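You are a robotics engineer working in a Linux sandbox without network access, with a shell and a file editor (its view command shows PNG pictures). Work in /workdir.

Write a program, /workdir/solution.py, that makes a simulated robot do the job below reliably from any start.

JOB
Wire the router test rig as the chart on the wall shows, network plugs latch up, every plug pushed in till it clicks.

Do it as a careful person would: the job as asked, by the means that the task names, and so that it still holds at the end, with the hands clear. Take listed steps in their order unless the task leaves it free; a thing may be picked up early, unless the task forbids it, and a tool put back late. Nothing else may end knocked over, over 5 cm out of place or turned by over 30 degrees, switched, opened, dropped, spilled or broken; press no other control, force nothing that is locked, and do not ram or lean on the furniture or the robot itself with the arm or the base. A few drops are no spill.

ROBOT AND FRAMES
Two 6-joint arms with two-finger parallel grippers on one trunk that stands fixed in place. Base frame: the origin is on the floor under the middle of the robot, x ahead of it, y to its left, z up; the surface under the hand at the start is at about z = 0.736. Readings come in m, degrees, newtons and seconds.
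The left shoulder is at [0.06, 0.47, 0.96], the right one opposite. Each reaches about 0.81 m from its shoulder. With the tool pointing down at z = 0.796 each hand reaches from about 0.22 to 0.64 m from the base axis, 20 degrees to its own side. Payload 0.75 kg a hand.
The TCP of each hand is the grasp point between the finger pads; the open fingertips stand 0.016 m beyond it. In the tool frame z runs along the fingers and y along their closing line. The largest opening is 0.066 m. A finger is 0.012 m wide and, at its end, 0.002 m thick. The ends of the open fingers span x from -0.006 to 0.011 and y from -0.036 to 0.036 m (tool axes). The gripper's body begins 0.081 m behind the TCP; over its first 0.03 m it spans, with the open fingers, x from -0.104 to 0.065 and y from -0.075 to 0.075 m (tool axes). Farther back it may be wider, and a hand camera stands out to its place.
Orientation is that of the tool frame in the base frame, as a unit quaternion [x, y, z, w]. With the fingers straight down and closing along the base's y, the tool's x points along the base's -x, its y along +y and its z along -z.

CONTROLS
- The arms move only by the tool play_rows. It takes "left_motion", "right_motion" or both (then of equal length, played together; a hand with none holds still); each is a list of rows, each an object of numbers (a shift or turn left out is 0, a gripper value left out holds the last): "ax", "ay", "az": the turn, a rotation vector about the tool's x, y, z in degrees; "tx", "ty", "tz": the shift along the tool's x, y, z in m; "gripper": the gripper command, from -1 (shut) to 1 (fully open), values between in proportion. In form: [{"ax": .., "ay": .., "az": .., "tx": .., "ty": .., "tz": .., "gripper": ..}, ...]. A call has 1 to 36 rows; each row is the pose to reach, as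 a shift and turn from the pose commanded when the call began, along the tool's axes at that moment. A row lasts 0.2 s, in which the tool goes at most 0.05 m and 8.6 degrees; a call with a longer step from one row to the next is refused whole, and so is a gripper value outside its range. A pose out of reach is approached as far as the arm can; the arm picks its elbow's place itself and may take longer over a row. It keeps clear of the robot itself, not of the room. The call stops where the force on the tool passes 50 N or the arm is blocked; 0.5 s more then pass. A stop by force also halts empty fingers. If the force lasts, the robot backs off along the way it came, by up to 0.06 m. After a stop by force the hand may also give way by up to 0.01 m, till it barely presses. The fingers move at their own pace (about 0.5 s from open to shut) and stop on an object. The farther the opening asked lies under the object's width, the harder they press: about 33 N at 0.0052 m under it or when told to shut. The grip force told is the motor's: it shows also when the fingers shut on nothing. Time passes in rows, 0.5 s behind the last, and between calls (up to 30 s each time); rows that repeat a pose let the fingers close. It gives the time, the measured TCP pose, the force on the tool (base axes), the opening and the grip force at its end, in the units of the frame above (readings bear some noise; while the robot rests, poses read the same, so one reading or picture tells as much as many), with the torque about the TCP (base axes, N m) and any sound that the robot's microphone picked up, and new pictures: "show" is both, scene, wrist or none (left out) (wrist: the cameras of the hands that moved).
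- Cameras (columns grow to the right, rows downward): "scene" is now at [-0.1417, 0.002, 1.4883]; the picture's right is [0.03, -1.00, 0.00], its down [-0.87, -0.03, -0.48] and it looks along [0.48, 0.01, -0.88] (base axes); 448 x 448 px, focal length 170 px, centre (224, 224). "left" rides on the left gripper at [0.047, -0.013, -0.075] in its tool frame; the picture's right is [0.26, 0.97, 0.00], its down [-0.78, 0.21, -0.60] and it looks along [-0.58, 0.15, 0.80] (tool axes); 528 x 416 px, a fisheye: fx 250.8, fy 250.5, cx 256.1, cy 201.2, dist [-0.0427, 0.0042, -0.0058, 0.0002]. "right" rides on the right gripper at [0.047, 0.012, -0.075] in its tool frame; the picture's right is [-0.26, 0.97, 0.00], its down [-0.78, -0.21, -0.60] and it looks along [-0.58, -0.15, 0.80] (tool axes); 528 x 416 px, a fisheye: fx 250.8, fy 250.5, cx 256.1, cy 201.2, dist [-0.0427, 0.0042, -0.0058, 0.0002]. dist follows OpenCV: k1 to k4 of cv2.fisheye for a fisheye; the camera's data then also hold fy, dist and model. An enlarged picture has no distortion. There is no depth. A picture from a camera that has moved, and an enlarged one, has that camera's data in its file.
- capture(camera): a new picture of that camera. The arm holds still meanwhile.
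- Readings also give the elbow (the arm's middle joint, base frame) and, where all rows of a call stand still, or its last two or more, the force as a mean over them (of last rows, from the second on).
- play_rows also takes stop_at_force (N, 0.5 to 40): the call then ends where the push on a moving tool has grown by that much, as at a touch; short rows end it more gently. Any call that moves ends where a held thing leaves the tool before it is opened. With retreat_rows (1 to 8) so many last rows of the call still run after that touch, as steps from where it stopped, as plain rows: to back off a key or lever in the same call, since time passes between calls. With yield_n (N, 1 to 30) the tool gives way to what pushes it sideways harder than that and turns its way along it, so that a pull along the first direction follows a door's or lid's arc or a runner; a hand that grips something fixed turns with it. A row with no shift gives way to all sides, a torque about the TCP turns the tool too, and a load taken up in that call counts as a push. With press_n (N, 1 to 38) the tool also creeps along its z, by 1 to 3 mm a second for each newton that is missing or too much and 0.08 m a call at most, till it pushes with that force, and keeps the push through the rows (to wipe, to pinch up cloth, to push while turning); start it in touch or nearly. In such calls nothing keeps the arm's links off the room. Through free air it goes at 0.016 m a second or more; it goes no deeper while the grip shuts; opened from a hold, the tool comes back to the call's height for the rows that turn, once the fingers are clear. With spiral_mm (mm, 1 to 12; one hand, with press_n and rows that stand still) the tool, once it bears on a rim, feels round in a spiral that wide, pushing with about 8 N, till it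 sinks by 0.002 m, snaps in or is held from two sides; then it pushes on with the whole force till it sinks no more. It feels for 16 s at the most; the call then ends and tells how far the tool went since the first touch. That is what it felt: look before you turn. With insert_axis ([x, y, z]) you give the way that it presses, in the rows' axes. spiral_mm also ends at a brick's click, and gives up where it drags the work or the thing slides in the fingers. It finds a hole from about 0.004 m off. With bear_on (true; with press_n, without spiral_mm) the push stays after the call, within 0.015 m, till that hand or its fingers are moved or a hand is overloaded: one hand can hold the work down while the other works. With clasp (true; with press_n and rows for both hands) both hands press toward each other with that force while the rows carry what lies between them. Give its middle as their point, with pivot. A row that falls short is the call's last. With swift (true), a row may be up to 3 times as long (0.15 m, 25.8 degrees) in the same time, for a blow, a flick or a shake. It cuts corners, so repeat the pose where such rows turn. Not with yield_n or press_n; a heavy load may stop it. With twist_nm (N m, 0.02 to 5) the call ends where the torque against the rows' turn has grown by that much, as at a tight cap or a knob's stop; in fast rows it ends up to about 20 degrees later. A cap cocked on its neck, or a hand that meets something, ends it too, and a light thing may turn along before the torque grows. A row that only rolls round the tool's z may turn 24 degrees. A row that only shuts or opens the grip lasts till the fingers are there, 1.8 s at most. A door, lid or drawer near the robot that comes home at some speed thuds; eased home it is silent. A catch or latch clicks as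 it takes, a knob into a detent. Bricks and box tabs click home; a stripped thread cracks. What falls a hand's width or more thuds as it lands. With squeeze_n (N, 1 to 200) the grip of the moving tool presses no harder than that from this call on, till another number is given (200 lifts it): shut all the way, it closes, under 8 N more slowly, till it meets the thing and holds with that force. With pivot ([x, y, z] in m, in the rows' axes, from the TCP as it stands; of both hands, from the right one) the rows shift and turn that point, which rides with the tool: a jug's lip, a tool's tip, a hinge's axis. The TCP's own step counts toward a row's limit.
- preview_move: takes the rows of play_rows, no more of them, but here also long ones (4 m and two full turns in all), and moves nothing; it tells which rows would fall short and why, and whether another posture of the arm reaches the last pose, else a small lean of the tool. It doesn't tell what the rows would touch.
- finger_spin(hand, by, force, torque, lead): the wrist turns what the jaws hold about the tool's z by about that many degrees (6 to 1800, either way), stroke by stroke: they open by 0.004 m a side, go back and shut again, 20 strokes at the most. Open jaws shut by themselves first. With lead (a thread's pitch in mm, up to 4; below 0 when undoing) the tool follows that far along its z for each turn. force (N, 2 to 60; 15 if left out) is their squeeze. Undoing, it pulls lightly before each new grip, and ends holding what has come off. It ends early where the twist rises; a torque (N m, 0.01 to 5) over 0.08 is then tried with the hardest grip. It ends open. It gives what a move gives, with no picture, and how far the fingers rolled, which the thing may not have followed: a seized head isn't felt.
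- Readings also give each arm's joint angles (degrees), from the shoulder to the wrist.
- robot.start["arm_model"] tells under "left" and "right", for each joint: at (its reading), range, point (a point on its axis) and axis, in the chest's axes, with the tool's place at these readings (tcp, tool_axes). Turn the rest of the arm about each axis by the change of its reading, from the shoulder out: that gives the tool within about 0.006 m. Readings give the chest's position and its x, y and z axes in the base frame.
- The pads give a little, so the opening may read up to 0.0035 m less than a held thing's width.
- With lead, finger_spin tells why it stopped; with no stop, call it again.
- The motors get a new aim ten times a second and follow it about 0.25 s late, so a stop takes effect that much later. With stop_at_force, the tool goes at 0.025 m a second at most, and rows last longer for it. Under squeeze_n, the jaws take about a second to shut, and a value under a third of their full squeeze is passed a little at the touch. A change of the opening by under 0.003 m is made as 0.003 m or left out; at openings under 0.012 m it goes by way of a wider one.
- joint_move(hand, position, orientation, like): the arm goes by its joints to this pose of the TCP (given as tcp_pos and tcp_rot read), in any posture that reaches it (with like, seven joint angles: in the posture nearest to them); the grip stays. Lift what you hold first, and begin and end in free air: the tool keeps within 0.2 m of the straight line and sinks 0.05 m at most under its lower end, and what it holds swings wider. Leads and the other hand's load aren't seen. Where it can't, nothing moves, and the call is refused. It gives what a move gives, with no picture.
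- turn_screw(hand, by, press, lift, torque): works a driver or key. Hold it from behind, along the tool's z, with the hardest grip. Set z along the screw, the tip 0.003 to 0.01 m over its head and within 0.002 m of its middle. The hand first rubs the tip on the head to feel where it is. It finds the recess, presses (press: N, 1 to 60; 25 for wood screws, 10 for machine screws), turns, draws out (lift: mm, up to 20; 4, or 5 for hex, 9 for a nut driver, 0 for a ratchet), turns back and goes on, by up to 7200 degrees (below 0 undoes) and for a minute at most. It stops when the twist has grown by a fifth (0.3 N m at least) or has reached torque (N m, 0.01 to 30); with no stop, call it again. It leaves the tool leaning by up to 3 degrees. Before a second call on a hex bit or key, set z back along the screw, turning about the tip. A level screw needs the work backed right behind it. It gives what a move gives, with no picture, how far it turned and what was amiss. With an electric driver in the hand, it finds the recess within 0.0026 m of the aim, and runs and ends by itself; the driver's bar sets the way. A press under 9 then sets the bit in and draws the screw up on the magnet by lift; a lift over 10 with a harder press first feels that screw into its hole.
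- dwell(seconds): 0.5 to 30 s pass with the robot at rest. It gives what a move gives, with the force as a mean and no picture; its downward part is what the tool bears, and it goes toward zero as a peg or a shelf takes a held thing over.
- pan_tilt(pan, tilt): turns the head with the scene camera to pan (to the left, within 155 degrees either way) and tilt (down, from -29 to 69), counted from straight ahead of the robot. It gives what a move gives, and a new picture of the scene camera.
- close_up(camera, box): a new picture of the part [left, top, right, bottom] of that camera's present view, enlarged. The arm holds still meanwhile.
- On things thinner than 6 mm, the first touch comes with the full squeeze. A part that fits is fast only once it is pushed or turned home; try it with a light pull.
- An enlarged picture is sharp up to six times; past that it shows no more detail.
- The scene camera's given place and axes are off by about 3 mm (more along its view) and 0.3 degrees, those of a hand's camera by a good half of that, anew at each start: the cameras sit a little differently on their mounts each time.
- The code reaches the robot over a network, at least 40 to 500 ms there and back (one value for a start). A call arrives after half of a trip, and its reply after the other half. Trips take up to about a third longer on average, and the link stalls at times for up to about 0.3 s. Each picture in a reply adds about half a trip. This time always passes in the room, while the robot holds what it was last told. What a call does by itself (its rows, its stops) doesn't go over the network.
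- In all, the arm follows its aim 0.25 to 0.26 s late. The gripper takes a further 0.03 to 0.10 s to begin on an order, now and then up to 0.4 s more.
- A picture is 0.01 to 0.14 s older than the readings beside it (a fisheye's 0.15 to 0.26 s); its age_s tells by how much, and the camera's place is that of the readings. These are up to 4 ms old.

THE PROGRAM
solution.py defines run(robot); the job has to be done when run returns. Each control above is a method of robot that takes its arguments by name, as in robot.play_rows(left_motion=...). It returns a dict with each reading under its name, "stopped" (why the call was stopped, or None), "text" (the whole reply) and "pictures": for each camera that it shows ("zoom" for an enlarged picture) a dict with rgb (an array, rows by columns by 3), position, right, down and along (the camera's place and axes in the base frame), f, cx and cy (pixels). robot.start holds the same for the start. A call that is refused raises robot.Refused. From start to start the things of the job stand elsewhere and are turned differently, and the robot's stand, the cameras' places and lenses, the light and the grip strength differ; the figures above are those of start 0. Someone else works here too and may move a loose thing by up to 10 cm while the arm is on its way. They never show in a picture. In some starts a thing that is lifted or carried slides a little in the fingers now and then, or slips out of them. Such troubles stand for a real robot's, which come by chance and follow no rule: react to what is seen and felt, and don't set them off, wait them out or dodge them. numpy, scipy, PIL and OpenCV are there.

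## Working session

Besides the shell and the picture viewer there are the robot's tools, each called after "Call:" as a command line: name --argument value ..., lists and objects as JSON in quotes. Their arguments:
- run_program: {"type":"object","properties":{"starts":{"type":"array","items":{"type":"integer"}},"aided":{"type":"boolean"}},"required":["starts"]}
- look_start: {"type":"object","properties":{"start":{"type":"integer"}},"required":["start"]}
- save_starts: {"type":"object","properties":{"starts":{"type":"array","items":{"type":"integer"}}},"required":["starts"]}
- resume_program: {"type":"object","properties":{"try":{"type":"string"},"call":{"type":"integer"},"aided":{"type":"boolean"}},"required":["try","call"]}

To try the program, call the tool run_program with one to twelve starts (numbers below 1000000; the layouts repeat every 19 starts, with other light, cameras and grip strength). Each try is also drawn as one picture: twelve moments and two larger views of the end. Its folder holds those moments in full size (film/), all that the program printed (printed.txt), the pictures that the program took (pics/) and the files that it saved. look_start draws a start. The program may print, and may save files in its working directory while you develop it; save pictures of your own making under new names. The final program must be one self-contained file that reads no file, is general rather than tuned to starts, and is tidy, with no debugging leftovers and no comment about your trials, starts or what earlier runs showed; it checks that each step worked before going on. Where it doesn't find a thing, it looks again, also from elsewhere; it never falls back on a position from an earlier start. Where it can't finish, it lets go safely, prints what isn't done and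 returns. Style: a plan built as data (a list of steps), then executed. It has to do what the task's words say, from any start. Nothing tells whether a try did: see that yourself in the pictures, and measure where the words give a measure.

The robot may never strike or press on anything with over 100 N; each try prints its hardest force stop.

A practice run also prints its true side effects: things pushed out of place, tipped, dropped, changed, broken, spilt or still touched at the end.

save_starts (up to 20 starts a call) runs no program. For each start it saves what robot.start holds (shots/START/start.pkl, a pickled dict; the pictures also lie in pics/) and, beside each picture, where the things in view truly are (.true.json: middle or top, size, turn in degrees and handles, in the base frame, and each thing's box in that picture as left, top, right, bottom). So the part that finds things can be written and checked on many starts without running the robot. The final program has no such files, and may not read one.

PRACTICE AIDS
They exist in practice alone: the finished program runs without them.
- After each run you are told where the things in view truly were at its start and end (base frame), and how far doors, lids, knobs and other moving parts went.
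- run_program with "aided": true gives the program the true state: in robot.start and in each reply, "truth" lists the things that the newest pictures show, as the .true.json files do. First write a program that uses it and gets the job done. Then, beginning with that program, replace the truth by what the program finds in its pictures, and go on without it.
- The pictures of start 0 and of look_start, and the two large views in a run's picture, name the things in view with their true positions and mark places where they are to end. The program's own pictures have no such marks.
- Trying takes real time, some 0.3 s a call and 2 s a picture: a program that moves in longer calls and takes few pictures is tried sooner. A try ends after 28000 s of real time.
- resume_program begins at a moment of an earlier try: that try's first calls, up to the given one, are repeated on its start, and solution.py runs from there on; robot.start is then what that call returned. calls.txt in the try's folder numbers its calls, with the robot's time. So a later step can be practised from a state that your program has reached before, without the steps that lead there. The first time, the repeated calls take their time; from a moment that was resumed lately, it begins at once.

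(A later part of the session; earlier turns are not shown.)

```bash
cd /workdir && cat src/h_trace.py src/i_plan.py
```

```text
# ---------------------------------------------------------------- which plugs belong together

CABLES = {"blue": 220, "green": 220, "yellow": 340, "black": 308}  # lengths in mm, which is in cells
RAISED_END = 14
CABLE_STEP = 4
BENDS = np.array([-0.36, -0.22, -0.1, 0.0, 0.1, 0.22, 0.36])


def cable_costs(bench, colour):
    """For each cell, how unlikely it is that a cable of this colour runs there."""
    shown = blur(bench.maps[colour], 1.1)
    own = 3.0 * (1 - ramp(shown / np.maximum(cv2.dilate(shown, disc(7)), 0.45), 0.15, 0.95)) ** 2
    others = np.max([bench.maps[name] for name in (*COLOURS, "grey") if name != colour], 0)
    cost = np.minimum(own, 3.0 - 2.2 * cv2.dilate(others, disc(5)))
    depth = cv2.distanceTransform(cv2.dilate(bench.hidden.astype(np.uint8), disc(5)), cv2.DIST_L2, 3)
    cost = np.where(depth > 0, np.minimum(cost, 0.35 + 3 * ramp(depth, 70, 90)), cost)
    return np.pad(np.where(within_devices(bench.points, -4 * MM), 3.0, cost)[1:-1, 1:-1], 1, constant_values=9)


def follow_cable(bench, costs, plug, steps):
    """The likeliest courses of a plug's cable. For each step: places, directions, costs and forerunners."""
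    place = bench.cells(plug.collar)[None]
    way = np.arctan2(*(place - bench.cells(plug.middle)).T[::-1])
    cost, trail, last = np.zeros(1), [], np.array(costs.shape[::-1]) - 1
    for _ in range(steps):
        before = np.repeat(np.arange(len(way)), len(BENDS))
        way, cost = (way[:, None] + BENDS).ravel(), (cost[:, None] + 5 * BENDS ** 2).ravel()
        place = place[before]
        for _ in range(2):
            place = place + CABLE_STEP / 2 * np.c_[np.cos(way), np.sin(way)]
            column, row = np.clip(np.rint(place).astype(int), 0, last).T
            cost = cost + costs[row, column] / 2
        size = np.where(bench.hidden[row, column], 4, 2)
        kinds = (column // size * size * 1000 + row // size * size) * 100 + (way % (2 * np.pi) // (0.07 * size)).astype(int)
        order = np.argsort(cost)
        order = order[cost[order] < cost[order[0]] + 25]
        keep = order[np.sort(np.unique(kinds[order], return_index=True)[1])][:5000]
        place, way, cost = place[keep], way[keep], cost[keep]
        trail.append((place, way, cost, before[keep]))
    return trail


def course(trail, step, index):
    places = []
    for place, _, _, before in trail[step::-1]:
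        places.append(place[index])
        index = before[index]
    return np.array(places[::-1])


def cable_from(bench, costs, plug, length):
    """The cells through which a plug's cable runs over its first millimetres."""
    trail = follow_cable(bench, costs, plug, length // CABLE_STEP + 3)
    return course(trail, len(trail) - 1, 0)[:-3]


def join(bench, trail, end, length):
    """The cost and the course of the best cable of this length that runs to the plug `end`, or to anywhere."""
    best = np.inf, 0, 0
    for step, (place, way, cost, _) in enumerate(trail):
        total = cost + 4 * np.log1p((((step + 1) * CABLE_STEP - length) / 14) ** 2)
        if end is not None:
            collar = bench.cells(end.collar)
            inward = np.arctan2(*(bench.cells(end.middle) - collar)[::-1])
            total = total + ((place - collar) ** 2).sum(1) / 12 + 4 * wrap(way - inward) ** 2
        if abs(step * CABLE_STEP - length) < 50:
            best = min(best, (total.min(), step, total.argmin()))
    return best[0], course(trail, *best[1:])


def guess_mate(bench, plug):
    """A plug that isn't seen, put where the cable of this one seems to end."""
    length = CABLES[plug.colour] + RAISED_END * (plug.socket is not None)
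    before, collar = bench.places(cable_from(bench, cable_costs(bench, plug.colour), plug, length)[[-4, -1]], bench.LEVEL)
    return Plug(plug.colour, lying(collar + plug.shape.length * unit(collar - before), collar - before), 0.0)


def disjoint(pairs, count):
    """All ways to choose so many pairs with no plug in two of them."""
    if count == 0:
        yield ()
        return
    for index, pair in enumerate(pairs):
        rest = [other for other in pairs[index + 1:] if not (set(pair) & set(other)) - {None}]
        yield from ((pair, *more) for more in disjoint(rest, count - 1))


def pair_up(bench, plugs, count, bonds):
    """Sorts look-alike plugs into so many leads.

    bonds holds what earlier looks told for a pair. Gives, for each lead's pair of plugs (None for an
    end that isn't seen), by how much it beats all other readings of the picture.
    """
    colour = plugs[0].colour
    costs = cable_costs(bench, colour)
    rows, columns = np.nonzero((bench.maps[colour] > 0.6) & ~within_devices(bench.points, 5 * MM) & bench.working_area)
    ink = np.c_[columns, rows][::4]
    trails = {plug: follow_cable(bench, costs, plug, (CABLES[colour] + 50) // CABLE_STEP) for plug in plugs}
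    worth = {}
    for pair in [*itertools.combinations(plugs, 2), *((plug, None) for plug in plugs)]:
        ends = [plug for plug in pair if plug is not None]
        length = CABLES[colour] + RAISED_END * sum(plug.socket is not None for plug in ends)
        cost, cable = min((join(bench, trails[a], b, length) for a, b in (pair, pair[::-1]) if a is not None),
                          key=lambda joined: joined[0])
        bodies = [bench.cells(plug.pose(-np.linspace(0, plug.shape.length, 12)[:, None] * X)) for plug in ends]
        covered = (KDTree(cable).query(ink)[0] < 5) | (KDTree(np.vstack(bodies)).query(ink)[0] < 8)
        cost += sum(25 * max(0.0, 0.9 - plug.score) for plug in ends) + 18 * (2 - len(ends))
        worth[pair] = cost - bonds.get(frozenset(pair), 0.0), covered
    totals = {}
    for leads in disjoint(list(worth), min(count, len(plugs))):
        left_out = sum(plug.socket is not None and not any(plug in pair for pair in leads) for plug in plugs)
        totals[leads] = (sum(worth[pair][0] for pair in leads) + 1000 * left_out
                         - 0.1 * np.any([worth[pair][1] for pair in leads], 0).sum())
    best = min(totals, key=totals.get)
    return {pair: min((total for leads, total in totals.items() if pair not in leads), default=np.inf) - totals[best]
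            for pair in best}


class Clutter:
    """All that lies on the bench or hangs over it from the sockets, as points with weights."""

    def __init__(self, bench, plugs):
        self.bench = bench
        self.costs = {colour: cable_costs(bench, colour) for colour in {plug.colour for plug in plugs}}
        self.maps = {name: ramp(image, 0.4, 0.8) * ~within_devices(bench.points, MM) for name, image in bench.maps.items()}
        hanging = [np.zeros((0, 3))]
        for plug in plugs:
            if plug.socket:
                cable = cable_from(bench, self.costs[plug.colour], plug, 120)
                self._erase(self.maps, plug, cable)
                along = CABLE_STEP * MM * np.arange(1, len(cable) + 1)
                for sag in (0.25, 0.4, 0.6) if plug.colour == "black" else (0.0, 0.12, 0.25):
                    hanging.append(bench.places(cable, np.maximum(SOCKET_HEIGHT - sag * along, 3 * MM)))
        self.hanging = np.vstack(hanging)

    def _erase(self, maps, plug, cable):
        own = self.bench.silhouette(plug)
        if len(cable):
            cv2.polylines(own, [np.rint([self.bench.cells(plug.collar), *cable]).astype(np.int32)], False, 1, 9)
        for name in (plug.colour, "grey", "black"):
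            maps[name] = maps[name] * (1 - own)

    def around(self, plug, cable=(), within=np.inf):
        """Points and weights (areas in square centimetres) of all but a plug and a part of its cable."""
        maps = dict(self.maps)
        self._erase(maps, plug, cable)
        shown = np.max(list(maps.values()), 0)[::2, ::2]
        points = np.vstack([self.bench.points[::2, ::2][shown > 0.1], self.hanging])
        weights = np.r_[0.04 * shown[shown > 0.1], np.full(len(self.hanging), 0.1)]
        near = np.linalg.norm(points - plug.middle, axis=1) < within
        return points[near], weights[near]


# ---------------------------------------------------------------- where the fingers have room

TILTS = np.radians([12, 18, 25, 32, 40])
SKEWS = np.radians([0, -18, 18, -34, 34])
EASY_TILT = np.radians(23)
BITE = 5.7 * MM
TRAVEL_HEIGHT = 85 * MM
HOVER = 28 * MM
CABLE_OPENING = 15 * MM


def gripper_points(opening):
    """Points on the edges of the fingers and of the gripper's body, in the tool's frame."""
    fingers = [[across * (6 + 0.315 * up), side * (opening / 2 / MM + min(2 + 0.42 * up, 28)), 16 - up]
               for up in range(0, 75, 6) for across in (-1, 0, 1) for side in (-1, 1)]
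    rail = itertools.product((-22, 22), range(-75, 76, 15), (-81,))
    camera = itertools.product((40, 67), (-25, 0, 25), (-72, -100))
    bracket = itertools.product((-104, -70), (-22, 0, 22), (-98, -140))
    return MM * np.array([*fingers, *rail, *camera, *bracket])


def clearance(points, filled=()):
    """The least distance from these points to the devices and to the plugs in the filled sockets."""
    boxes = [([0, device.right - 2 * MM, -1], [0.2, device.left + 2 * MM, device.height]) for device in DEVICES]
    boxes += [(socket.centre - [45 * MM, 7 * MM, 8 * MM], socket.centre + [0, 7 * MM, 7 * MM]) for socket in filled]
    low, high = np.moveaxis(np.array(boxes), 1, 0)
    out = np.maximum(low - points[:, None], points[:, None] - high)
    return (np.linalg.norm(np.maximum(out, 0), axis=-1) + np.minimum(out.max(-1), 0)).min()


def seated_pose(socket):
    return IDENTITY.shifted(socket.centre + SHAPES[socket.kind].head * X)


def above(tool):
    """The pose, clear of the devices, from which the tool comes down to this one."""
    return Pose(tool.R, np.array([min(tool.p[0], -65 * MM), tool.p[1], TRAVEL_HEIGHT]))


def fingertip_depth(tilt):
    """How far the fingertips reach below the TCP."""
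    return 16 * MM * np.cos(tilt) + 6.2 * MM * np.sin(tilt)


def crowding(clutter, tool, opening):
    """How much clutter the fingers would come down on, or close on."""
    points, weights = clutter
    tips = Pose(turn(np.arctan2(-tool.R[0, 1], tool.R[1, 1]) * Z), tool(16 * MM * Z))
    ahead, aside, up = tips.local(points).T
    inside = (ramp(ahead, 11 * MM, 8 * MM) * ramp(ahead + 0.35 * up, -13 * MM, -9 * MM)
              * ramp(np.abs(aside), opening / 2 + 6 * MM, opening / 2 + 3 * MM))
    return float(weights @ inside)


def lying_over(clutter, plug):
    """How much clutter lies on or hangs over the front of a plug."""
    points, weights = clutter
    ahead, aside, _ = plug.pose.local(points).T
    return float(weights @ ((ahead > -18 * MM) & (ahead < 2 * MM) & (np.abs(aside) < plug.shape.width / 2 + 3 * MM)))


def hanging_course(connection):
    """Roughly where a lead will hang once both its plugs are in."""
    left, right = (socket.y for socket in connection.sockets)
    angles, depth = np.linspace(0, np.pi, 50), 0.62 * CABLES[connection.colour] * MM - (left - right) / 2
    loop = np.c_[-32 * MM - depth * np.sin(angles), (left + right) / 2 + (left - right) / 2 * np.cos(angles)]
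    return np.vstack([loop, [[-10 * MM, left], [-10 * MM, right]]])


@dataclass(frozen=True)
class Hold:
    """A way to take a plug. The pads meet it `grip` behind its tip; as they shut they turn it by `skew`."""
    hand: Hand
    tilt: float
    grip: float
    skew: float = 0.0
    opening: float = 24 * MM
    back_out: bool = False

    @property
    def stance(self):
        return self.hand, self.tilt, self.skew

    def tool(self, pose, floor=0.0):
        """The tool's pose for taking a plug at this pose, with the fingertips as low as floor."""
        yaw, depth = yaw_of(pose) + self.skew, fingertip_depth(self.tilt)
        place = pose(-self.grip * X) * [1, 1, 0] - (depth - BITE) * np.tan(self.tilt) * heading(yaw)
        return Pose(tool_axes(yaw, self.tilt), place + (floor + depth) * Z)

    def carrying(self, pose):
        """The tool's pose when the plug in its fingers has this pose."""
        return replace(self, skew=0.0).tool(pose, pose.p[2] - BITE)


# ---------------------------------------------------------------- planning

@dataclass
class Lead:
    """Two plugs that belong together, and how sure that is."""
    plugs: tuple
    margin: float = np.inf


@dataclass
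class Step:
    """One move of a plug on its way to a socket.

    "plug in" takes it there, and "push home" finishes that where it was left in the mouth. "hand over"
    and "unplug" lay it down for another hold. "tug" takes its cable at `place` and draws the plug into
    the open by `pull`.
    """
    action: str
    plug: Plug
    socket: Socket
    hold: Hold
    cost: float
    place: Pose = None
    pull: np.ndarray = None


class Planner:
    """Decides which plug goes where, by which hand and in which order."""

    def __init__(self, hands, connections):
        self.hands, self.connections = hands, connections
        self.bench = self.clutter = None
        self.filled, self.taken = [], []
        self.mates, self.holds, self.bench_strains, self.socket_strains = {}, {}, {}, {}

    def socket_strain(self, hold, socket):
        key = hold.hand, hold.tilt, hold.grip, socket
        if key not in self.socket_strains:
            tool = hold.carrying(seated_pose(socket))
            room = clearance(tool(gripper_points(24 * MM))) > 2.4 * MM
            self.socket_strains[key] = hold.hand.strain([above(tool), tool.shifted(6 * MM * X)]) if room else np.inf
        return self.socket_strains[key]

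    def bench_strain(self, hold, plug):
        key = hold.stance, plug
        if key not in self.bench_strains:
            tool = hold.tool(plug.pose)
            self.bench_strains[key] = hold.hand.strain([above(tool), tool])
        return self.bench_strains[key]

    def has_room(self, tool, opening):
        points = tool(gripper_points(opening))
        return clearance(np.vstack([points, points + HOVER / 2 * Z, points + HOVER * Z]), self.filled) > 2 * MM

    def in_the_open(self, pose, shape):
        """Whether a plug at this pose lies well on the part of the bench that is seen and reached."""
        ends = pose([[0, 0, 0], [-shape.length, 0, 0]])
        return bool((ends[:, 0] < -25 * MM).all() and (np.abs(ends[:, 1] - 0.03) < 0.33).all()
                    and not self.bench.at(self.bench.hidden, ends - 10 * MM * X).any())

    def has_slack(self, plug, place, behind=0.0):
        """Whether the cable stays slack when its point so far behind the plug is brought to this place."""
        mate = self.mates[plug]
        return not mate.socket or np.linalg.norm(place - mate.collar) < 0.78 * (CABLES[plug.colour] * MM - behind)

    def priced(self, step):
        """The step, made dearer by each time that the like of it was taken for its socket before."""
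        alike = [taken for taken in self.taken if (taken.action, taken.socket) == (step.action, step.socket)]
        return replace(step, cost=step.cost + sum(2.0 + 1.5 * (taken.hold.stance == step.hold.stance) for taken in alike))

    def bench_holds(self, plug):
        """The ways that there is room to take a loose plug: rows of cost and hold, the best first."""
        shape, clutter, found = plug.shape, self.clutter.around(plug, within=0.07), []
        covered = lying_over(clutter, plug) > 0.3
        for tilt, skew, back in itertools.product(TILTS, SKEWS, np.array([0, 3, 5.5]) * MM):
            hold = Hold(None, tilt, shape.grip + back, skew, back_out=covered)
            tool, span = hold.tool(plug.pose), shape.width / np.cos(skew) + 14 * MM * abs(np.tan(skew))
            options = [(6 * crowding(clutter, tool, span + play) + 40 * (14 * MM - play), span + play)
                       for play in np.array([14, 10, 7]) * MM if self.has_room(tool, span + play)]
            if options:
                cost, opening = min(options)
                cost += covered + 2 * abs(tilt - EASY_TILT) + 3 * abs(skew) + 100 * back
                found += [(cost, replace(hold, hand=hand, opening=opening)) for hand in self.hands]
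        return sorted(found, key=lambda row: row[0])

    def socket_holds(self, socket, grip):
        """The ways to hold a plug that sits in a socket: rows of cost and hold, the best first."""
        holds = [Hold(hand, tilt, grip) for hand in self.hands for tilt in TILTS]
        found = [(self.socket_strain(hold, socket) ** 2 + 2 * abs(hold.tilt - EASY_TILT), hold)
                 for hold in holds if self.socket_strain(hold, socket) < 1]
        return sorted(found, key=lambda row: row[0])

    def take(self, plug, socket):
        """The cheapest step that takes a loose plug in the fingers toward a socket."""
        best = Step("plug in", plug, socket, None, 50.0)
        for cost, hold in self.holds[plug]:
            if cost < best.cost and self.bench_strain(hold, plug) < 1:
                cost, strain = cost + self.bench_strain(hold, plug) ** 2, self.socket_strain(hold, socket)
                step = (Step("plug in", plug, socket, hold, cost + strain ** 2) if strain < 1
                        else Step("hand over", plug, socket, hold, cost + 3))
                best = min(best, self.priced(step), key=lambda step: step.cost)
        return best

    def tug(self, plug, socket):
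        """The cheapest step that draws a plug into the open by its cable, or None."""
        cable = cable_from(self.bench, self.clutter.costs[plug.colour], plug, 100 if plug.score else 160)
        clutter, points = self.clutter.around(plug, cable), self.bench.places(cable, 2.5 * MM)
        raised = self.clutter.hanging[self.clutter.hanging[:, 2] > 12 * MM]
        pulled = [taken.pull for taken in self.taken if taken.action == "tug" and taken.socket == socket]
        easy, options = Hold(None, EASY_TILT, plug.shape.grip), []
        for index in range(2, len(points) - 2, 2):
            ahead = points[index - 2] - points[index + 2]
            place, behind = lying(points[index], ahead), (index + 1) * CABLE_STEP * MM
            cost = 6 * crowding(clutter, Hold(None, TILTS[0], 0.0).tool(place), CABLE_OPENING) + 15 * behind
            if cost > 5 or self.bench.at(self.bench.hidden, [place.p, place.p - 12 * MM * X]).any():
                continue
            for swerve, length in itertools.product(np.radians(np.arange(-120, 121, 30)), (0.03, 0.05, 0.07, 0.1)):
                pull = -length * heading(yaw_of(place) + swerve)
                way = unit((plug.middle - place.p - 0.5 * pull) * [1, 1, 0])
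                end = lying(place.p + pull + (behind + plug.shape.length) * way, way)
                if (self.in_the_open(end, plug.shape) and self.has_slack(plug, place.p + pull, behind)
                        and not self.bench.at(self.bench.hidden, [place.p + pull - 12 * MM * X])[0]):
                    passing = sum((np.linalg.norm((raised - place.p - share * pull)[:, :2], axis=1) < 16 * MM).any()
                                  for share in (0.25, 0.5, 0.75, 1))
                    again = sum(np.linalg.norm(pull - other) < 0.03 for other in pulled)
                    options.append((cost + 6 * crowding(clutter, easy.tool(end), 28 * MM) + 2 * passing + again + 8 * length
                                    + 0.6 * abs(swerve) + 0.4 * abs(yaw_of(end)) + 6 * abs(end.p[1] - socket.y), place, pull))
        for cost, place, pull in sorted(options, key=lambda option: option[0])[:60]:
            for tilt, hand, skew in itertools.product(TILTS[:3], self.hands, (0.0, np.pi)):
                hold = Hold(hand, tilt, 0.0, skew, CABLE_OPENING)
                tools = [hold.tool(place), hold.tool(place).shifted(pull)]
                if (abs(wrap(yaw_of(place) + skew)) < 1.8 and all(self.has_room(tool, CABLE_OPENING) for tool in tools)
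                        and hand.strain([above(tools[0]), *tools]) < 1):
                    return self.priced(Step("tug", plug, socket, hold, cost + 2.6, place, pull))
        return None

    def fetch(self, step):
        """The step, or a tug where that is the cheaper."""
        tug = self.tug(step.plug, step.socket) if step.cost > 4.5 else None
        return tug if tug and tug.cost < step.cost else step

    def mend(self, plug, lead):
        """The step that a plug in a socket still needs, or None."""
        mate = self.mates[plug]
        partner = next(socket for connection in self.connections if plug.socket in connection.sockets
                       for socket in connection.sockets if socket != plug.socket)
        astray = lead.margin > 10 and mate.socket != (partner if partner in self.filled else None)
        if plug.home and not astray:
            return None
        pushes = sum(taken.action in ("push home", "unplug") and taken.socket == plug.socket for taken in self.taken) % 4
        action = "unplug" if astray or pushes == 3 else "push home"
        grip = plug.shape.neck if action == "push home" and pushes else plug.shape.grip + 3 * MM
        steps = [self.priced(Step(action, plug, plug.socket, hold, cost - 12)) for cost, hold in self.socket_holds(plug.socket, grip)]
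        return min(steps, key=lambda step: step.cost, default=None)

    def assign(self, colour, leads):
        """Shares out the sockets among the leads of a colour: rows of lead, connection and steps."""
        own = [lead for lead in leads if lead.plugs[0].colour == colour]
        wanted = [connection for connection in self.connections if connection.colour == colour]
        options = []
        for chosen in itertools.permutations(wanted, len(own)):
            for ways in itertools.product((1, -1), repeat=len(own)):
                rows = [(lead, connection, list(zip(lead.plugs[::way], connection.sockets)))
                        for lead, connection, way in zip(own, chosen, ways)]
                if all(plug.socket == (socket if socket in self.filled else None) for _, _, ends in rows for plug, socket in ends):
                    options.append([(lead, connection, [self.take(*end) for end in ends if not end[0].socket])
                                    for lead, connection, ends in rows])

        def effort(steps):
            """Short ways are best, and a lead whose ends needn't cross."""
            crossed = len(steps) == 2 and (steps[0].plug.pose.local(steps[1].plug.collar)[1]
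                                           > steps[1].plug.pose.local(steps[0].plug.collar)[1])
            return (sum(min(step.cost, 8) + 60 * np.sum((step.plug.pose.p - step.socket.centre) ** 2) for step in steps)
                    + crossed * (1 if colour == "black" else 5))

        return min(options, key=lambda rows: sum(effort(steps) for _, _, steps in rows), default=[])

    def delay(self, lead, connection):
        """Reasons to leave a lead for later: it is long, in doubt, or would come to hang over other plugs."""
        course, cost = hanging_course(connection), 6 * abs(connection.sockets[0].y - connection.sockets[1].y)
        for plug in self.holds:
            pinch = plug.pose(-plug.shape.grip * X)[:2]
            raised = connection.colour != "black" or pinch[0] > -0.08
            nearness = ramp(np.linalg.norm(course - pinch, axis=1).min(), 32 * MM, 14 * MM)
            cost += (plug not in lead.plugs) * nearness * (4 if raised else 2)
        if any(plug.socket for plug in lead.plugs):
            cost += 1.5 * max(0.0, 8 - lead.margin) - 6
        return cost + sum(10 * max(0.0, 0.8 - plug.score) for plug in lead.plugs if plug.score)

    def stranding(self, step):
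        """How awkwardly a short, stiff lead's other plug would come to lie after this step."""
        mate = self.mates[step.plug]
        if mate.socket or CABLES[mate.colour] > 250:
            return 0.0
        tip = seated_pose(step.socket)(step.plug.pose.local(mate.pose.p))
        return 40 * max(0.0, tip[0] + 5 * MM) + 80 * max(0.0, -0.29 - tip[1])

    def plan(self, bench, leads):
        """The steps that can be taken now, the most pressing first."""
        self.mates = {plug: mate for lead in leads for plug, mate in (lead.plugs, lead.plugs[::-1])}
        self.bench, self.clutter, self.bench_strains = bench, Clutter(bench, self.mates), {}
        self.filled = [plug.socket for plug in self.mates if plug.socket]
        self.holds = {plug: self.bench_holds(plug) if plug.score else [] for plug in self.mates if not plug.socket}
        plan = [self.mend(plug, lead) for lead in leads for plug in lead.plugs if plug.socket]
        for colour in COLOURS:
            for lead, connection, steps in self.assign(colour, leads):
                steps = [self.fetch(step) for step in steps]
                shared = self.delay(lead, connection) + 0.3 * sum(min(step.cost, 8) for step in steps)
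                plan += [replace(step, cost=0.7 * step.cost + self.stranding(step) + shared) for step in steps]
        return sorted((step for step in plan if step and step.hold), key=lambda step: step.cost)

    def free_place(self, step):
        """An open place to lay the plug down, from where a hand can take it on to its socket."""
        plug, shape, options = step.plug, step.plug.shape, []
        onward = [hold for _, hold in self.socket_holds(step.socket, shape.grip + 3 * MM)]
        used = [taken.place.p for taken in self.taken if taken.socket == step.socket and taken.place and taken.action != "tug"]
        near = KDTree(self.clutter.around(plug)[0][:, :2])
        for x, y, yaw in itertools.product(np.arange(-0.19, -0.04, 0.01), np.arange(-0.28, 0.3, 0.01), (-0.6, -0.3, 0, 0.3, 0.6)):
            pose = lying(np.array([x, y, BITE]), heading(yaw))
            room = near.query(pose(-np.linspace(5 * MM, 38 * MM, 6)[:, None] * X)[:, :2])[0].min()
            way = np.linalg.norm(pose.p - plug.pose.p) + 1.5 * np.linalg.norm(pose.p - step.socket.centre)
            again = sum(np.linalg.norm(pose.p - place) < 25 * MM for place in used)
            options.append((250 * max(0, 19 * MM - room) + 5 * way + 0.5 * abs(yaw) + 1.5 * again, pose))
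        for _, pose in sorted(options, key=lambda option: option[0]):
            tool = step.hold.carrying(pose)
            if (self.in_the_open(pose, shape) and self.has_slack(plug, pose(-shape.length * X)) and self.has_room(tool, 28 * MM)
                    and step.hold.hand.strain([tool]) < 0.95
                    and any(hold.hand.strain([above(hold.tool(pose)), hold.tool(pose)]) < 0.8 for hold in onward)):
                return pose
        return None
```

```bash
cd /workdir && cat src/j_work.py src/k_job.py src/z_dev.py
```

```text
# ---------------------------------------------------------------- looking from close by

def behind_near_finger(hand):
    """Tells which points the finger on the camera's side hides."""
    tool, gap = hand.pose, hand.gap

    def hidden(points):
        local = tool.local(points)
        return (-hand.side * local[:, 1] > gap / 2 - 2 * MM) & (local[:, 0] < 12 * MM) | inside_devices(points)

    return hidden


def inside_devices(points):
    return within_devices(points, 0.5 * MM)


def sight_mouth(view, socket, side):
    """Where an empty socket's mouth shows in a hand's view, judged by the part that no finger hides; or None."""
    step, reach = 0.15 * MM, 4 * MM
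    size, centre = np.array([10, 10]) * MM, socket.centre
    if socket.kind == "network":
        size, centre = np.array([10, 13]) * MM, centre + side * 3.8 * MM * Y
    template = blur(drawn_front(grid(centre, -Y, -Z, size, step), step), 1.2)
    score, place = match(log_grey(view.sample(grid(centre, -Y, -Z, size + 2 * reach, step))[0]), template)
    print(f"      socket {score:.2f} {-step * place * 1000}")  # DEV
    return socket.centre - step * np.array([0, *place]) if score > 0.7 else None


def sight_seat(view, socket):
    """The pose of the plug that sits in a socket or droops from its mouth, or None."""
    expected = seated_pose(socket).shifted(-3.6 * MM * X)
    for spans in ([6 * MM, 2.4 * MM, 0, 0, 0, 0], [8.4 * MM, 2.4 * MM, 3.6 * MM, 0, 0.21, 0.07]):
        pose, share = find_plug(view, SHAPES[socket.kind], expected, spans,
                                np.array([0, 0, 0.3 * MM, 0.02, 0.02, 0.02]) + spans, inside_devices)
        dev("seat", None, view, pose, share, socket)  # DEV
        if share > 0.55 and pose.p[0] > 0 and np.abs(pose.p - socket.centre)[1:].max() < 4 * MM:
            return pose
    return None


def shows_latch(view, pose):
    """Whether a network plug at this pose shows its pale latch on top."""
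    spots = pose(MM * np.array([[[-17.5, 0, 6.6], [-27, 0, 6.1], [-17.5, 4.3, 6.1], [-17.5, -4.3, 6.1]]]))
    colours = view.sample(spots, blur(view.rgb, 1.5))[0][0] + 4
    hues = colours / colours.sum(1, keepdims=True)
    print(f"      latch {np.linalg.norm(hues[0] - np.median(hues[1:], 0)):.2f}")  # DEV
    return np.linalg.norm(hues[0] - np.median(hues[1:], 0)) > 0.06


# ---------------------------------------------------------------- handling one plug

PUSHES = (34, 32, 38)
SIGHTING_GAP = 18 * MM
TOUCH = 3.5 * MM


class Handling:
    """One hand at work on one step. `held` is the plug's pose in the tool's frame."""

    def __init__(self, step, planner):
        self.step, self.planner = step, planner
        self.hold, self.hand, self.shape = step.hold, step.hold.hand, step.plug.shape
        self.held = self.mouth = None
        self.clicked = self.pressed = False

    @property
    def pose(self):
        return self.hand.pose @ self.held

    def tool_for(self, pose):
        return pose @ self.held.inverse()

    def check_grip(self):
        least = 4 * MM if self.hold.grip == self.shape.neck else self.shape.width - 3.2 * MM
        if not least < self.hand.gap < self.shape.width + 0.3 * MM:
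            raise Trouble(f"the fingers stand {self.hand.gap / MM:.1f} mm apart, so they don't hold the plug")

    def spot(self, pose):
        """Finds the plug on the bench from close above."""
        view = self.hand.look_closely(pose(-0.02 * X), 0.04)
        pose, share = find_plug(view, self.shape, pose, [7 * MM, 7 * MM, 0, 0, 0, 0.14],
                                np.array([10 * MM, 10 * MM, 1.2 * MM, 0.03, 0.04, 0.2]))
        dev("spot", self.hand, view, pose, share)  # DEV
        if share < 0.4:
            raise Trouble("the plug isn't where it was seen")
        return pose

    def gauge(self):
        """Measures how the plug sits in the fingers; gives the view."""
        self.check_grip()
        view = self.hand.look_closely(self.pose(-0.012 * X), 0.03)
        for spans in ([2.4 * MM, 0, 1.2 * MM, 0, 0.07, 0], [10 * MM, 0, 6 * MM, 0, 0.42, 0.07]):
            pose, share = find_plug(view, self.shape, self.pose, spans,
                                    np.array([2 * MM, MM, MM, 0.03, 0.05, 0.03]) + spans, behind_near_finger(self.hand))
            dev("gauge", self.hand, view, pose, share)  # DEV
            if share > 0.5:
                self.held = self.hand.pose.inverse() @ pose
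                return view
        raise Trouble("the plug can't be made out in the fingers")

    def hover(self, tool, opening):
        self.hand.go(above(tool), tool.shifted(HOVER * Z), opening=opening)
        self.hand.settle(tool.shifted(HOVER * Z), 4 * MM)

    def come_down(self, tool, touch=TOUCH):
        """Lowers the open fingers to this pose, so that they just bear on the bench, and shuts them."""
        hand, ready = self.hand, tool.shifted(HOVER / 2 * Z)
        hand.go(ready, opening=self.hold.opening)
        hand.settle(ready, 1.6 * MM)
        hand.go(tool.shifted(-touch * Z), step=4 * MM, free=False)
        print(f"      low {(hand.pose.p - tool.p) * 1000} force {hand.reading('wrist_force')}")  # DEV
        if hand.pose.p[2] > tool.p[2] + 3.5 * MM:
            raise Trouble("the fingers came down on something")
        hand.grip(0)
        print(f"      shut {(hand.pose.p - tool.p) * 1000} gap {hand.gap * 1000:.1f}")  # DEV

    def take_from_bench(self):
        hand, hold = self.hand, self.hold
        self.hover(hold.tool(self.step.plug.pose), max(hold.opening, min(32 * MM, hold.opening + 8 * MM)))
        pose = self.spot(self.step.plug.pose)
        tool, level = hold.tool(pose), IDENTITY.shifted(self.shape.height / 2 * Z)
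        self.come_down(tool)
        grip = hold.grip + (tool.p - hand.pose.p) @ pose.R[:, 0]
        self.held = replace(hold, grip=grip, skew=0.0).tool(level).inverse() @ level
        self.check_grip()
        if hold.back_out:
            hand.go(hand.pose.shifted(3 * MM * Z - 25 * MM * heading(yaw_of(self.pose))), step=8 * MM)
        hand.go(hand.pose.shifted(25 * MM * Z - 6 * MM * X), step=8 * MM)
        view = self.gauge()
        if self.shape.latch and not shows_latch(view, self.pose):
            raise Trouble("the plug isn't latch up")

    def take_in_socket(self):
        hand, socket = self.hand, self.step.socket
        self.hover(self.hold.carrying(seated_pose(socket)), 30 * MM)
        self.mouth = socket.centre
        pose = sight_seat(hand.look_closely(socket.centre - 15 * MM * X, 0.035), socket)
        if pose is None:
            raise Trouble("the plug isn't in the socket")
        self.come_down(self.hold.tool(pose, pose(-self.hold.grip * X)[2] - 8 * MM), touch=0.0)
        self.held = hand.pose.inverse() @ pose
        self.check_grip()
        hand.go(self.tool_for(IDENTITY.shifted(pose.p)), free=False)

    def tug(self):
        hand, pull, tool = self.hand, self.step.pull, self.hold.tool(self.step.place)
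        self.hover(tool, self.hold.opening)
        self.come_down(tool)
        if not 0.5 * MM < hand.gap < 6.5 * MM:
            raise Trouble("the fingers don't hold the cable")
        hand.go(tool.shifted(8 * MM * Z), tool.shifted(pull + 8 * MM * Z), tool.shifted(pull + 2 * MM * Z), step=8 * MM)

    def carry(self, pose):
        tool = self.tool_for(pose)
        self.hand.go(above(self.hand.pose), above(tool), tool, step=18 * MM)

    def insert(self):
        """Leads the plug into its socket and presses it, till it clicks or at least sticks in the mouth."""
        hand, socket = self.hand, self.step.socket
        self.carry(IDENTITY.shifted(socket.centre - (SIGHTING_GAP + 2 * MM) * X))
        for _ in range(3):
            hand.go(self.tool_for(IDENTITY.shifted(socket.centre - SIGHTING_GAP * X)), step=5 * MM)
            seen = sight_mouth(self.gauge(), socket, hand.side)
            home = self.tool_for(seated_pose(socket))
            print(f"      held {self.held.p * 1000} room {clearance(home(gripper_points(self.shape.width))) * 1000:.1f}")  # DEV
            if clearance(home(gripper_points(self.shape.width))) < 0.8 * MM or hand.strain([home]) > 1.25:
                raise Trouble("the plug sits badly in the fingers")
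            self.mouth = socket.centre if seen is None else seen
            for depth in (-12, -8, -5, -2, 1, 3):
                hand.go(self.tool_for(IDENTITY.shifted(self.mouth + depth * MM * X)), free=depth < 0)
            self.press()
            if self.clicked or (self.gauge() and self.pose.p[0] > 4 * MM):
                return
        raise Trouble("the plug doesn't go in")

    def press(self):
        """Pushes the plug in, feeling for the mouth, and listens for its click."""
        for push in PUSHES:
            before = self.pose.p - self.mouth  # DEV
            reply = self.hand.play([self.hand.aim] * 5, press_n=push, spiral_mm=3, insert_axis=(X @ self.hand.pose.R).tolist())
            print(f"      press {before * 1000} -> {(self.pose.p - self.mouth) * 1000} {reply.get('heard')} {str(reply['stopped'])[28:70]}")  # DEV
            self.clicked = bool(reply.get("heard")) and self.pose.p[0] > self.shape.head - 4 * MM
            if self.clicked or self.pose.p[0] < 4 * MM:
                return
            self.check_grip()
        self.pressed = True

    def put_down(self):
        """Lays the plug on an open place, or else where it lay before."""
        hand, step = self.hand, self.step
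        if self.pose.p[0] > -12 * MM and self.mouth is not None:
            hand.go(hand.pose.shifted(-(self.pose.p[0] + 15 * MM) * X), step=4 * MM, free=False)
        place = self.planner.free_place(step)
        step.place = place or step.plug.pose.shifted((BITE - step.plug.pose.p[2]) * Z - 0.05 * X * bool(step.plug.socket))
        self.carry(step.place.shifted(20 * MM * Z))
        tool = self.tool_for(step.place)
        lowest = tool(gripper_points(self.shape.width))[:, 2].min()
        hand.go(tool.shifted(max(0.0, -lowest) * Z), step=5 * MM, free=False)

    def let_go(self):
        self.hand.grip(max(self.hand.gap, 5 * MM) + 11 * MM)
        self.held = None

    def give_up(self):
        """Lays down whatever the hand still holds."""
        if self.held is not None and self.hand.gap > 2 * MM and self.hand.pose.p[2] > 25 * MM:
            with suppress(Trouble):
                self.put_down()
        if self.hand.gap < self.hold.opening - 3 * MM:
            self.let_go()


ROUTINES = {
    "plug in": (Handling.take_from_bench, Handling.insert, Handling.let_go),
    "hand over": (Handling.take_from_bench, Handling.put_down, Handling.let_go),
    "tug": (Handling.tug, Handling.let_go),
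    "push home": (Handling.take_in_socket, Handling.press, Handling.let_go),
    "unplug": (Handling.take_in_socket, Handling.put_down, Handling.let_go),
}


# ---------------------------------------------------------------- the job

HEAD_POSES = ((5, 52), (-8, 56), (18, 48))
CALIBRATION_POSES = (  # place in mm, y toward the hand's own side; heading and tilt in degrees
    (-130, 200, 120, -10, 25), (-120, 70, 110, -25, 20), (-130, 80, 90, 25, 35), (-110, 250, 80, -35, 15),
    (-80, 200, 55, 0, 22), (-70, 120, 55, 0, 25), (-70, 60, 55, 0, 28), (-130, 150, 60, 10, 10))
MOST_MOVES = 26


class Job:
    """What is known of the bench, and the steps of the work."""

    def __init__(self, robot):
        self.link = Link(robot)
        chest = np.array(robot.start["chest position"])
        self.calibration = Calibration({name: Chain(robot.start["arm_model"][name], chest) for name in HANDS}, IDENTITY)
        self.hands = [Hand(self.link, name, self.calibration) for name in HANDS]
        self.scene = self.rig = self.marks = self.bench = self.planner = None
        self.connections, self.plugs, self.leads, self.bonds = [], [], [], {}

    def turn_head(self, pan, tilt):
        self.scene = View(self.link.call("pan_tilt", pan=pan, tilt=tilt)["pictures"]["scene"])

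    def zoom(self, point, half):
        """An enlarged picture of the head camera round a point of the base frame."""
        middle = np.clip(self.scene.project(point), half, len(self.scene.rgb) - half).astype(int)
        box = [*(middle - half).tolist(), *(middle + half).tolist()]
        return View(self.link.call("close_up", camera="scene", box=box)["pictures"]["zoom"])

    def rig_views(self, points, half):
        views = [self.zoom(self.rig(point), half) for point in points]
        return [view.seen_from(self.rig.inverse() @ view.pose) for view in views]

    def clear_view(self):
        for hand in self.hands:
            hand.swing_to_rest()

    def locate_rig(self):
        for pan, tilt in HEAD_POSES:
            self.turn_head(pan, tilt)
            views = [self.zoom(np.array([0.42, y, 0.75]), 38) for y in (0.33, 0.05, -0.23)]
            self.rig = find_rig(views)
            if self.rig:
                self.calibration.first_rig = self.rig
                self.marks = rig_marks([view.seen_from(self.rig.inverse() @ view.pose) for view in views])
                return
        raise Trouble("the rig can't be found")

    def read_chart(self):
        for half in (50, 42, 60):
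            self.connections = read_chart(self.rig_views([CHART_MIDDLE + y * Y for y in (0.15, -0.15)], half)) or []
            if self.connections:
                self.planner = Planner(self.hands, self.connections)
                return
        raise Trouble("the chart can't be read")

    def calibrate_hands(self):
        for hand in self.hands:
            miss = np.inf
            for x, y, z, yaw, tilt in CALIBRATION_POSES:
                pose = Pose(tool_axes(np.radians(yaw * hand.side), np.radians(tilt)), np.array([x, y * hand.side, z]) * MM)
                if hand.strain([pose]) > 1.1 or (z < 85 and miss > 0.004):
                    continue
                hand.go(pose)
                view = hand.look()
                rough, _ = fit_view(view, agreeing_sightings(view, self.marks))
                _, sightings = fit_view(view, sight_marks(rough, self.marks, 5 * MM))
                if len(sightings) >= 4:
                    self.calibration.add(hand.name, hand.q, view.picture, sightings)
                    miss = self.calibration.refit()
            print(f"   {hand.name} {len(self.calibration.shots[hand.name])} shots, miss {miss * 250:.2f}")  # DEV
            self.withdraw(hand)
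            if miss > 0.004 or len(self.calibration.shots[hand.name]) < 4:
                raise Trouble(f"the {hand.name} camera doesn't make out the rig")

    def withdraw(self, hand):
        """Takes a hand straight up from its work and on to its place of rest."""
        rest = self.calibration.rig.inverse() @ hand.rest
        for _ in range(3):
            with suppress(Trouble):
                tool = hand.pose
                if np.linalg.norm(tool.p - rest.p) > 0.05:
                    lifted = tool.shifted(max(0.0, 70 * MM - tool.p[2]) * Z - 6 * MM * X * (tool.p[2] > 30 * MM))
                    hand.go(lifted, step=10 * MM)
                    hand.go(above(lifted).shifted(40 * MM * Z), rest.shifted(-30 * MM * Z), step=40 * MM)
                break
        hand.swing_to_rest()

    def survey(self):
        """Looks over the bench with the head camera and sorts the plugs into leads."""
        self.bench = Bench(self.rig_views([[-0.11, y, 0] for y in (0.31, 0.0, -0.31)], 38))
        self.leads = []
        for colour in COLOURS:
            count = sum(connection.colour == colour for connection in self.connections)
            seated = [plug for plug in self.plugs if plug.colour == colour and plug.socket]
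            missing = 2 * count - len(seated)
            loose = self.bench.loose_plugs(colour, missing + 2 * (count > 1), seated) if missing else []
            plugs = seated + [self.recognise(plug) for plug in loose]
            margins = {(*plugs, None)[:2]: np.inf} if plugs else {}
            if plugs and count > 1:
                margins = pair_up(self.bench, plugs, count, self.bonds)
                self.bonds = {frozenset(pair): max(min(margin / 2, 14.0), self.bonds.get(frozenset(pair), 0.0))
                              for pair, margin in margins.items() if None not in pair}
            self.leads += [Lead((plug, mate or guess_mate(self.bench, plug)), margin) for (plug, mate), margin in margins.items()]
        self.plugs = [plug for lead in self.leads for plug in lead.plugs]
        for plug, connection in itertools.product(self.plugs, self.connections):
            for socket in set(connection.sockets) - {other.socket for other in self.plugs}:
                if plug.colour == connection.colour and not plug.socket and self.bench.hangs_in(plug, socket):
                    plug.pose, plug.socket = seated_pose(socket), socket
        dev_survey(self)  # DEV

    def recognise(self, plug):
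        """The plug of the last look that this one is, brought up to date; else this one."""
        for known in self.plugs:
            if (known.colour == plug.colour and not known.socket and np.linalg.norm(known.middle - plug.middle) < 5 * MM
                    and known.pose.R[:, 0] @ plug.pose.R[:, 0] > 0.9):
                known.pose, known.score = plug.pose, plug.score
                return known
        return plug

    def inspect(self, hand, plug, socket, sure):
        """Looks at the socket under the hand and notes how the plug sits in it.

        sure tells that it has clicked, or has been pressed as far as it goes.
        """
        view = hand.look_closely(socket.centre - 15 * MM * X, 0.035)
        pose = sight_seat(view, socket)
        if pose or (sure and sight_mouth(view, socket, hand.side) is None):
            plug.home = sure and (not pose or pose.p[0] > plug.shape.head - 2 * MM)
            plug.pose, plug.socket = seated_pose(socket) if plug.home else pose, socket
        else:
            plug.home, plug.socket = False, None
        if not plug.home:
            print(f"   the plug is {'not fully' if plug.socket else 'not'} in {socket.name}")

    def execute(self, step):
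        work, hand = Handling(step, self.planner), step.hold.hand
        try:
            for move in ROUTINES[step.action]:
                move(work)
        except Trouble as trouble:
            print(f"   {trouble}")
            work.give_up()
        self.planner.taken.append(step)
        if step.place and step.action != "tug":
            step.plug.pose, step.plug.socket, step.plug.home = step.place, None, False
        elif work.mouth is not None:
            with suppress(Trouble):
                hand.go(hand.pose.shifted(22 * MM * Z - 5 * MM * X), step=10 * MM)
            self.inspect(hand, step.plug, step.socket, work.clicked or (work.pressed and step.action == "push home"))
        self.withdraw(hand)

    def check_all(self):
        """Looks at each plug in its socket from close by."""
        holds = {plug: self.planner.socket_holds(plug.socket, plug.shape.neck)[0][1] for plug in self.plugs}
        for hand in self.hands:
            for plug in sorted((plug for plug in holds if holds[plug].hand is hand), key=lambda plug: -hand.side * plug.socket.y):
                tool = holds[plug].carrying(plug.pose).shifted(HOVER * Z + 10 * MM * X)
                with suppress(Trouble):
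                    hand.go(above(tool), tool, opening=30 * MM)
                    self.inspect(hand, plug, plug.socket, True)
            self.withdraw(hand)

    def all_home(self):
        return sum(plug.home for plug in self.plugs) == 2 * len(self.connections)

    def wire(self):
        """Looks, plans and takes the plan's first step, till all plugs are home."""
        vain_looks = 0
        for _ in range(MOST_MOVES):
            self.survey()
            plan = self.planner.plan(self.bench, self.leads)
            if plan:
                step, vain_looks = plan[0], 0
                print(f"{step.action}: {step.plug.colour} plug, {step.socket.name}, {step.hold.hand.name} hand")
                dev_plan(plan)  # DEV
                self.execute(step)
            elif self.all_home():
                self.check_all()
                if self.all_home():
                    return
            elif vain_looks < len(HEAD_POSES):
                vain_looks += 1
                self.turn_head(*HEAD_POSES[vain_looks % len(HEAD_POSES)])
            else:
                raise Trouble("no loose plug can be found and taken")
        raise Trouble("too many moves have failed")

    def report(self):
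        home = {plug.socket for plug in self.plugs if plug.home}
        for connection in self.connections:
            print(f"{'Done' if set(connection.sockets) <= home else 'Not done'}: {connection}")
        if not self.connections:
            print("Not done: no lead is plugged in")


def run(robot):
    job = Job(robot)
    plan = [job.clear_view, job.locate_rig, job.read_chart, job.calibrate_hands, job.wire]
    plan.insert(4, lambda: dev_resume(job))  # DEV
    try:
        for stage in plan:
            stage()
    except Trouble as trouble:
        print(f"Stopped: {trouble}")
        for hand in job.hands:
            with suppress(Trouble):
                job.withdraw(hand) if job.rig else hand.swing_to_rest()
    job.report()

import pickle, sys, time, traceback
from PIL import Image
np.set_printoptions(precision=1, suppress=True, linewidth=200)
def fmt(T): return f'{(T.p*1000).round(1)} {Rotation.from_matrix(T.R).as_euler("ZYX",degrees=True).round(1)}'
LOG = open('log.txt', 'w'); _print = print; DEV = {'n': 0, 'pics': [], 'surveys': [], 'notes': []}
def print(*a):
    s = ' '.join(map(str, a)); _print(f"[{DEV['n']}] {s}", file=LOG, flush=True)
    if s.startswith(('Stopped', 'Not done')) or (s.startswith('   the') or s.startswith('   !')): _print(f"[{DEV['n']}] {s.strip()[:110]}")
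_call = Link.call
def _logged(self, control, **k):
    r = _call(self, control, **k); DEV['n'] += 1
    if r.get('heard') and 'press_n' not in k: print('      heard', r['heard'])
    if r.get('stopped') and 'press_n' not in k: print('      stop', r['stopped'])
    return r
Link.call = _logged
def slim(p): return {**{k: v for k, v in p.items() if k not in ('truth', 'rgb')}, 'png': cv2.imencode('.png', np.asarray(p['rgb'], np.uint8))[1]}
def dev(tag, h, v, pose, share, socket=None):
    print(f'      {tag} {fmt(pose.shifted(-seated_pose(socket).p) if socket else pose)} share {share:.2f}', f'gap {h.gap*1000:.1f}' if h else SOCKETS.index(socket))
    DEV['pics'].append((f"{DEV['n']} {tag} {share:.2f}", socket.kind if socket else DEV['kind'], slim(v.picture), (v.pose.R, v.pose.p), h and (h.name, h.pose.R, h.pose.p), h and h.gap, (pose.R, pose.p)))
def dev_survey(job):
    C = job.calibration; pickle.dump((job.link.robot.start['arm_model'], C.values, C.first_rig.R, C.first_rig.p), open('cal.pkl', 'wb'))
    B = job.bench; im = np.ascontiguousarray(np.clip(B.rgb * 1.2, 0, 255).astype(np.uint8))
    for k, lead in enumerate(job.leads):
        for p in lead.plugs:
            if p:
                a, b = B.cells(p.pose.p), B.cells(p.collar); cv2.arrowedLine(im, tuple(map(int, b)), tuple(map(int, a)), (255, 0, 255), 1, cv2.LINE_AA, tipLength=0.2)
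                cv2.putText(im, (f'{"abcdef"[k]}' if p.colour == 'black' else '') + ('' if p.socket else f'{p.score:.2f}'[1:]), (int(a[0]) - 10, int(a[1]) - 4), 0, 0.4, (255, 0, 0), 1)
    cv2.putText(im, f"{DEV['n']} " + ' '.join(f'{l.margin:.0f}' for l in job.leads if l.margin < 1e9), (130, 378), 0, 0.7, (0, 255, 255), 2)
    Image.fromarray(im).save(f"survey_{len(DEV['surveys']):02d}.jpg", quality=88)
    DEV['surveys'].append((DEV['n'], [(slim(v.picture), v.pose.R, v.pose.p) for v in B.views], [(p.colour, p.pose.R, p.pose.p, p.score, p.socket and SOCKETS.index(p.socket)) for p in job.plugs], [([p and job.plugs.index(p) for p in l.plugs], l.margin) for l in job.leads]))
    print('   survey', [round(l.margin) for l in job.leads if l.margin < 1e9], sum(p is None for l in job.leads for p in l.plugs), 'unseen')
def dev_plan(plan):
    s = plan[0]; DEV['kind'] = kind_of(s.plug.colour); print(f'      at {fmt(s.plug.pose)} tilt {np.degrees(s.hold.tilt):.0f} skew {np.degrees(s.hold.skew):.0f} grip {s.hold.grip*1000:.0f} open {s.hold.opening*1000:.0f}', [(SOCKETS.index(t.socket), t.action[0], round(float(t.cost), 1)) for t in plan], *([fmt(s.place), s.pull * 1000] if s.action == 'tug' else []), 'back out' * s.hold.back_out)
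def dev_resume(job):
    for k, home in DEV_SEATED:
        c = next(c.colour for c in job.connections if SOCKETS[k] in c.sockets); job.plugs.append(Plug(c, seated_pose(SOCKETS[k]), 1.0, SOCKETS[k], home))
def dev_follow(h, start, path, ways):
    DEV['notes'].append((DEV['n'], h.name, start, path[-1], h.q, h.aim, h.bias.copy(), ways[-1], len(path)))
_run = run
def run(robot):
    t0 = time.time()
    try: _run(robot)
    except Exception: print('   !', traceback.format_exc()[-100:]); print(traceback.format_exc()); raise
    finally:
        pickle.dump(DEV['notes'], open('notes.pkl', 'wb')); pickle.dump(DEV['pics'], open('pics.pkl', 'wb')); pickle.dump(DEV['surveys'], open('surveys.pkl', 'wb')); _print(f"{len(DEV['surveys']) - 1} moves, {time.time() - t0:.0f} s")
```

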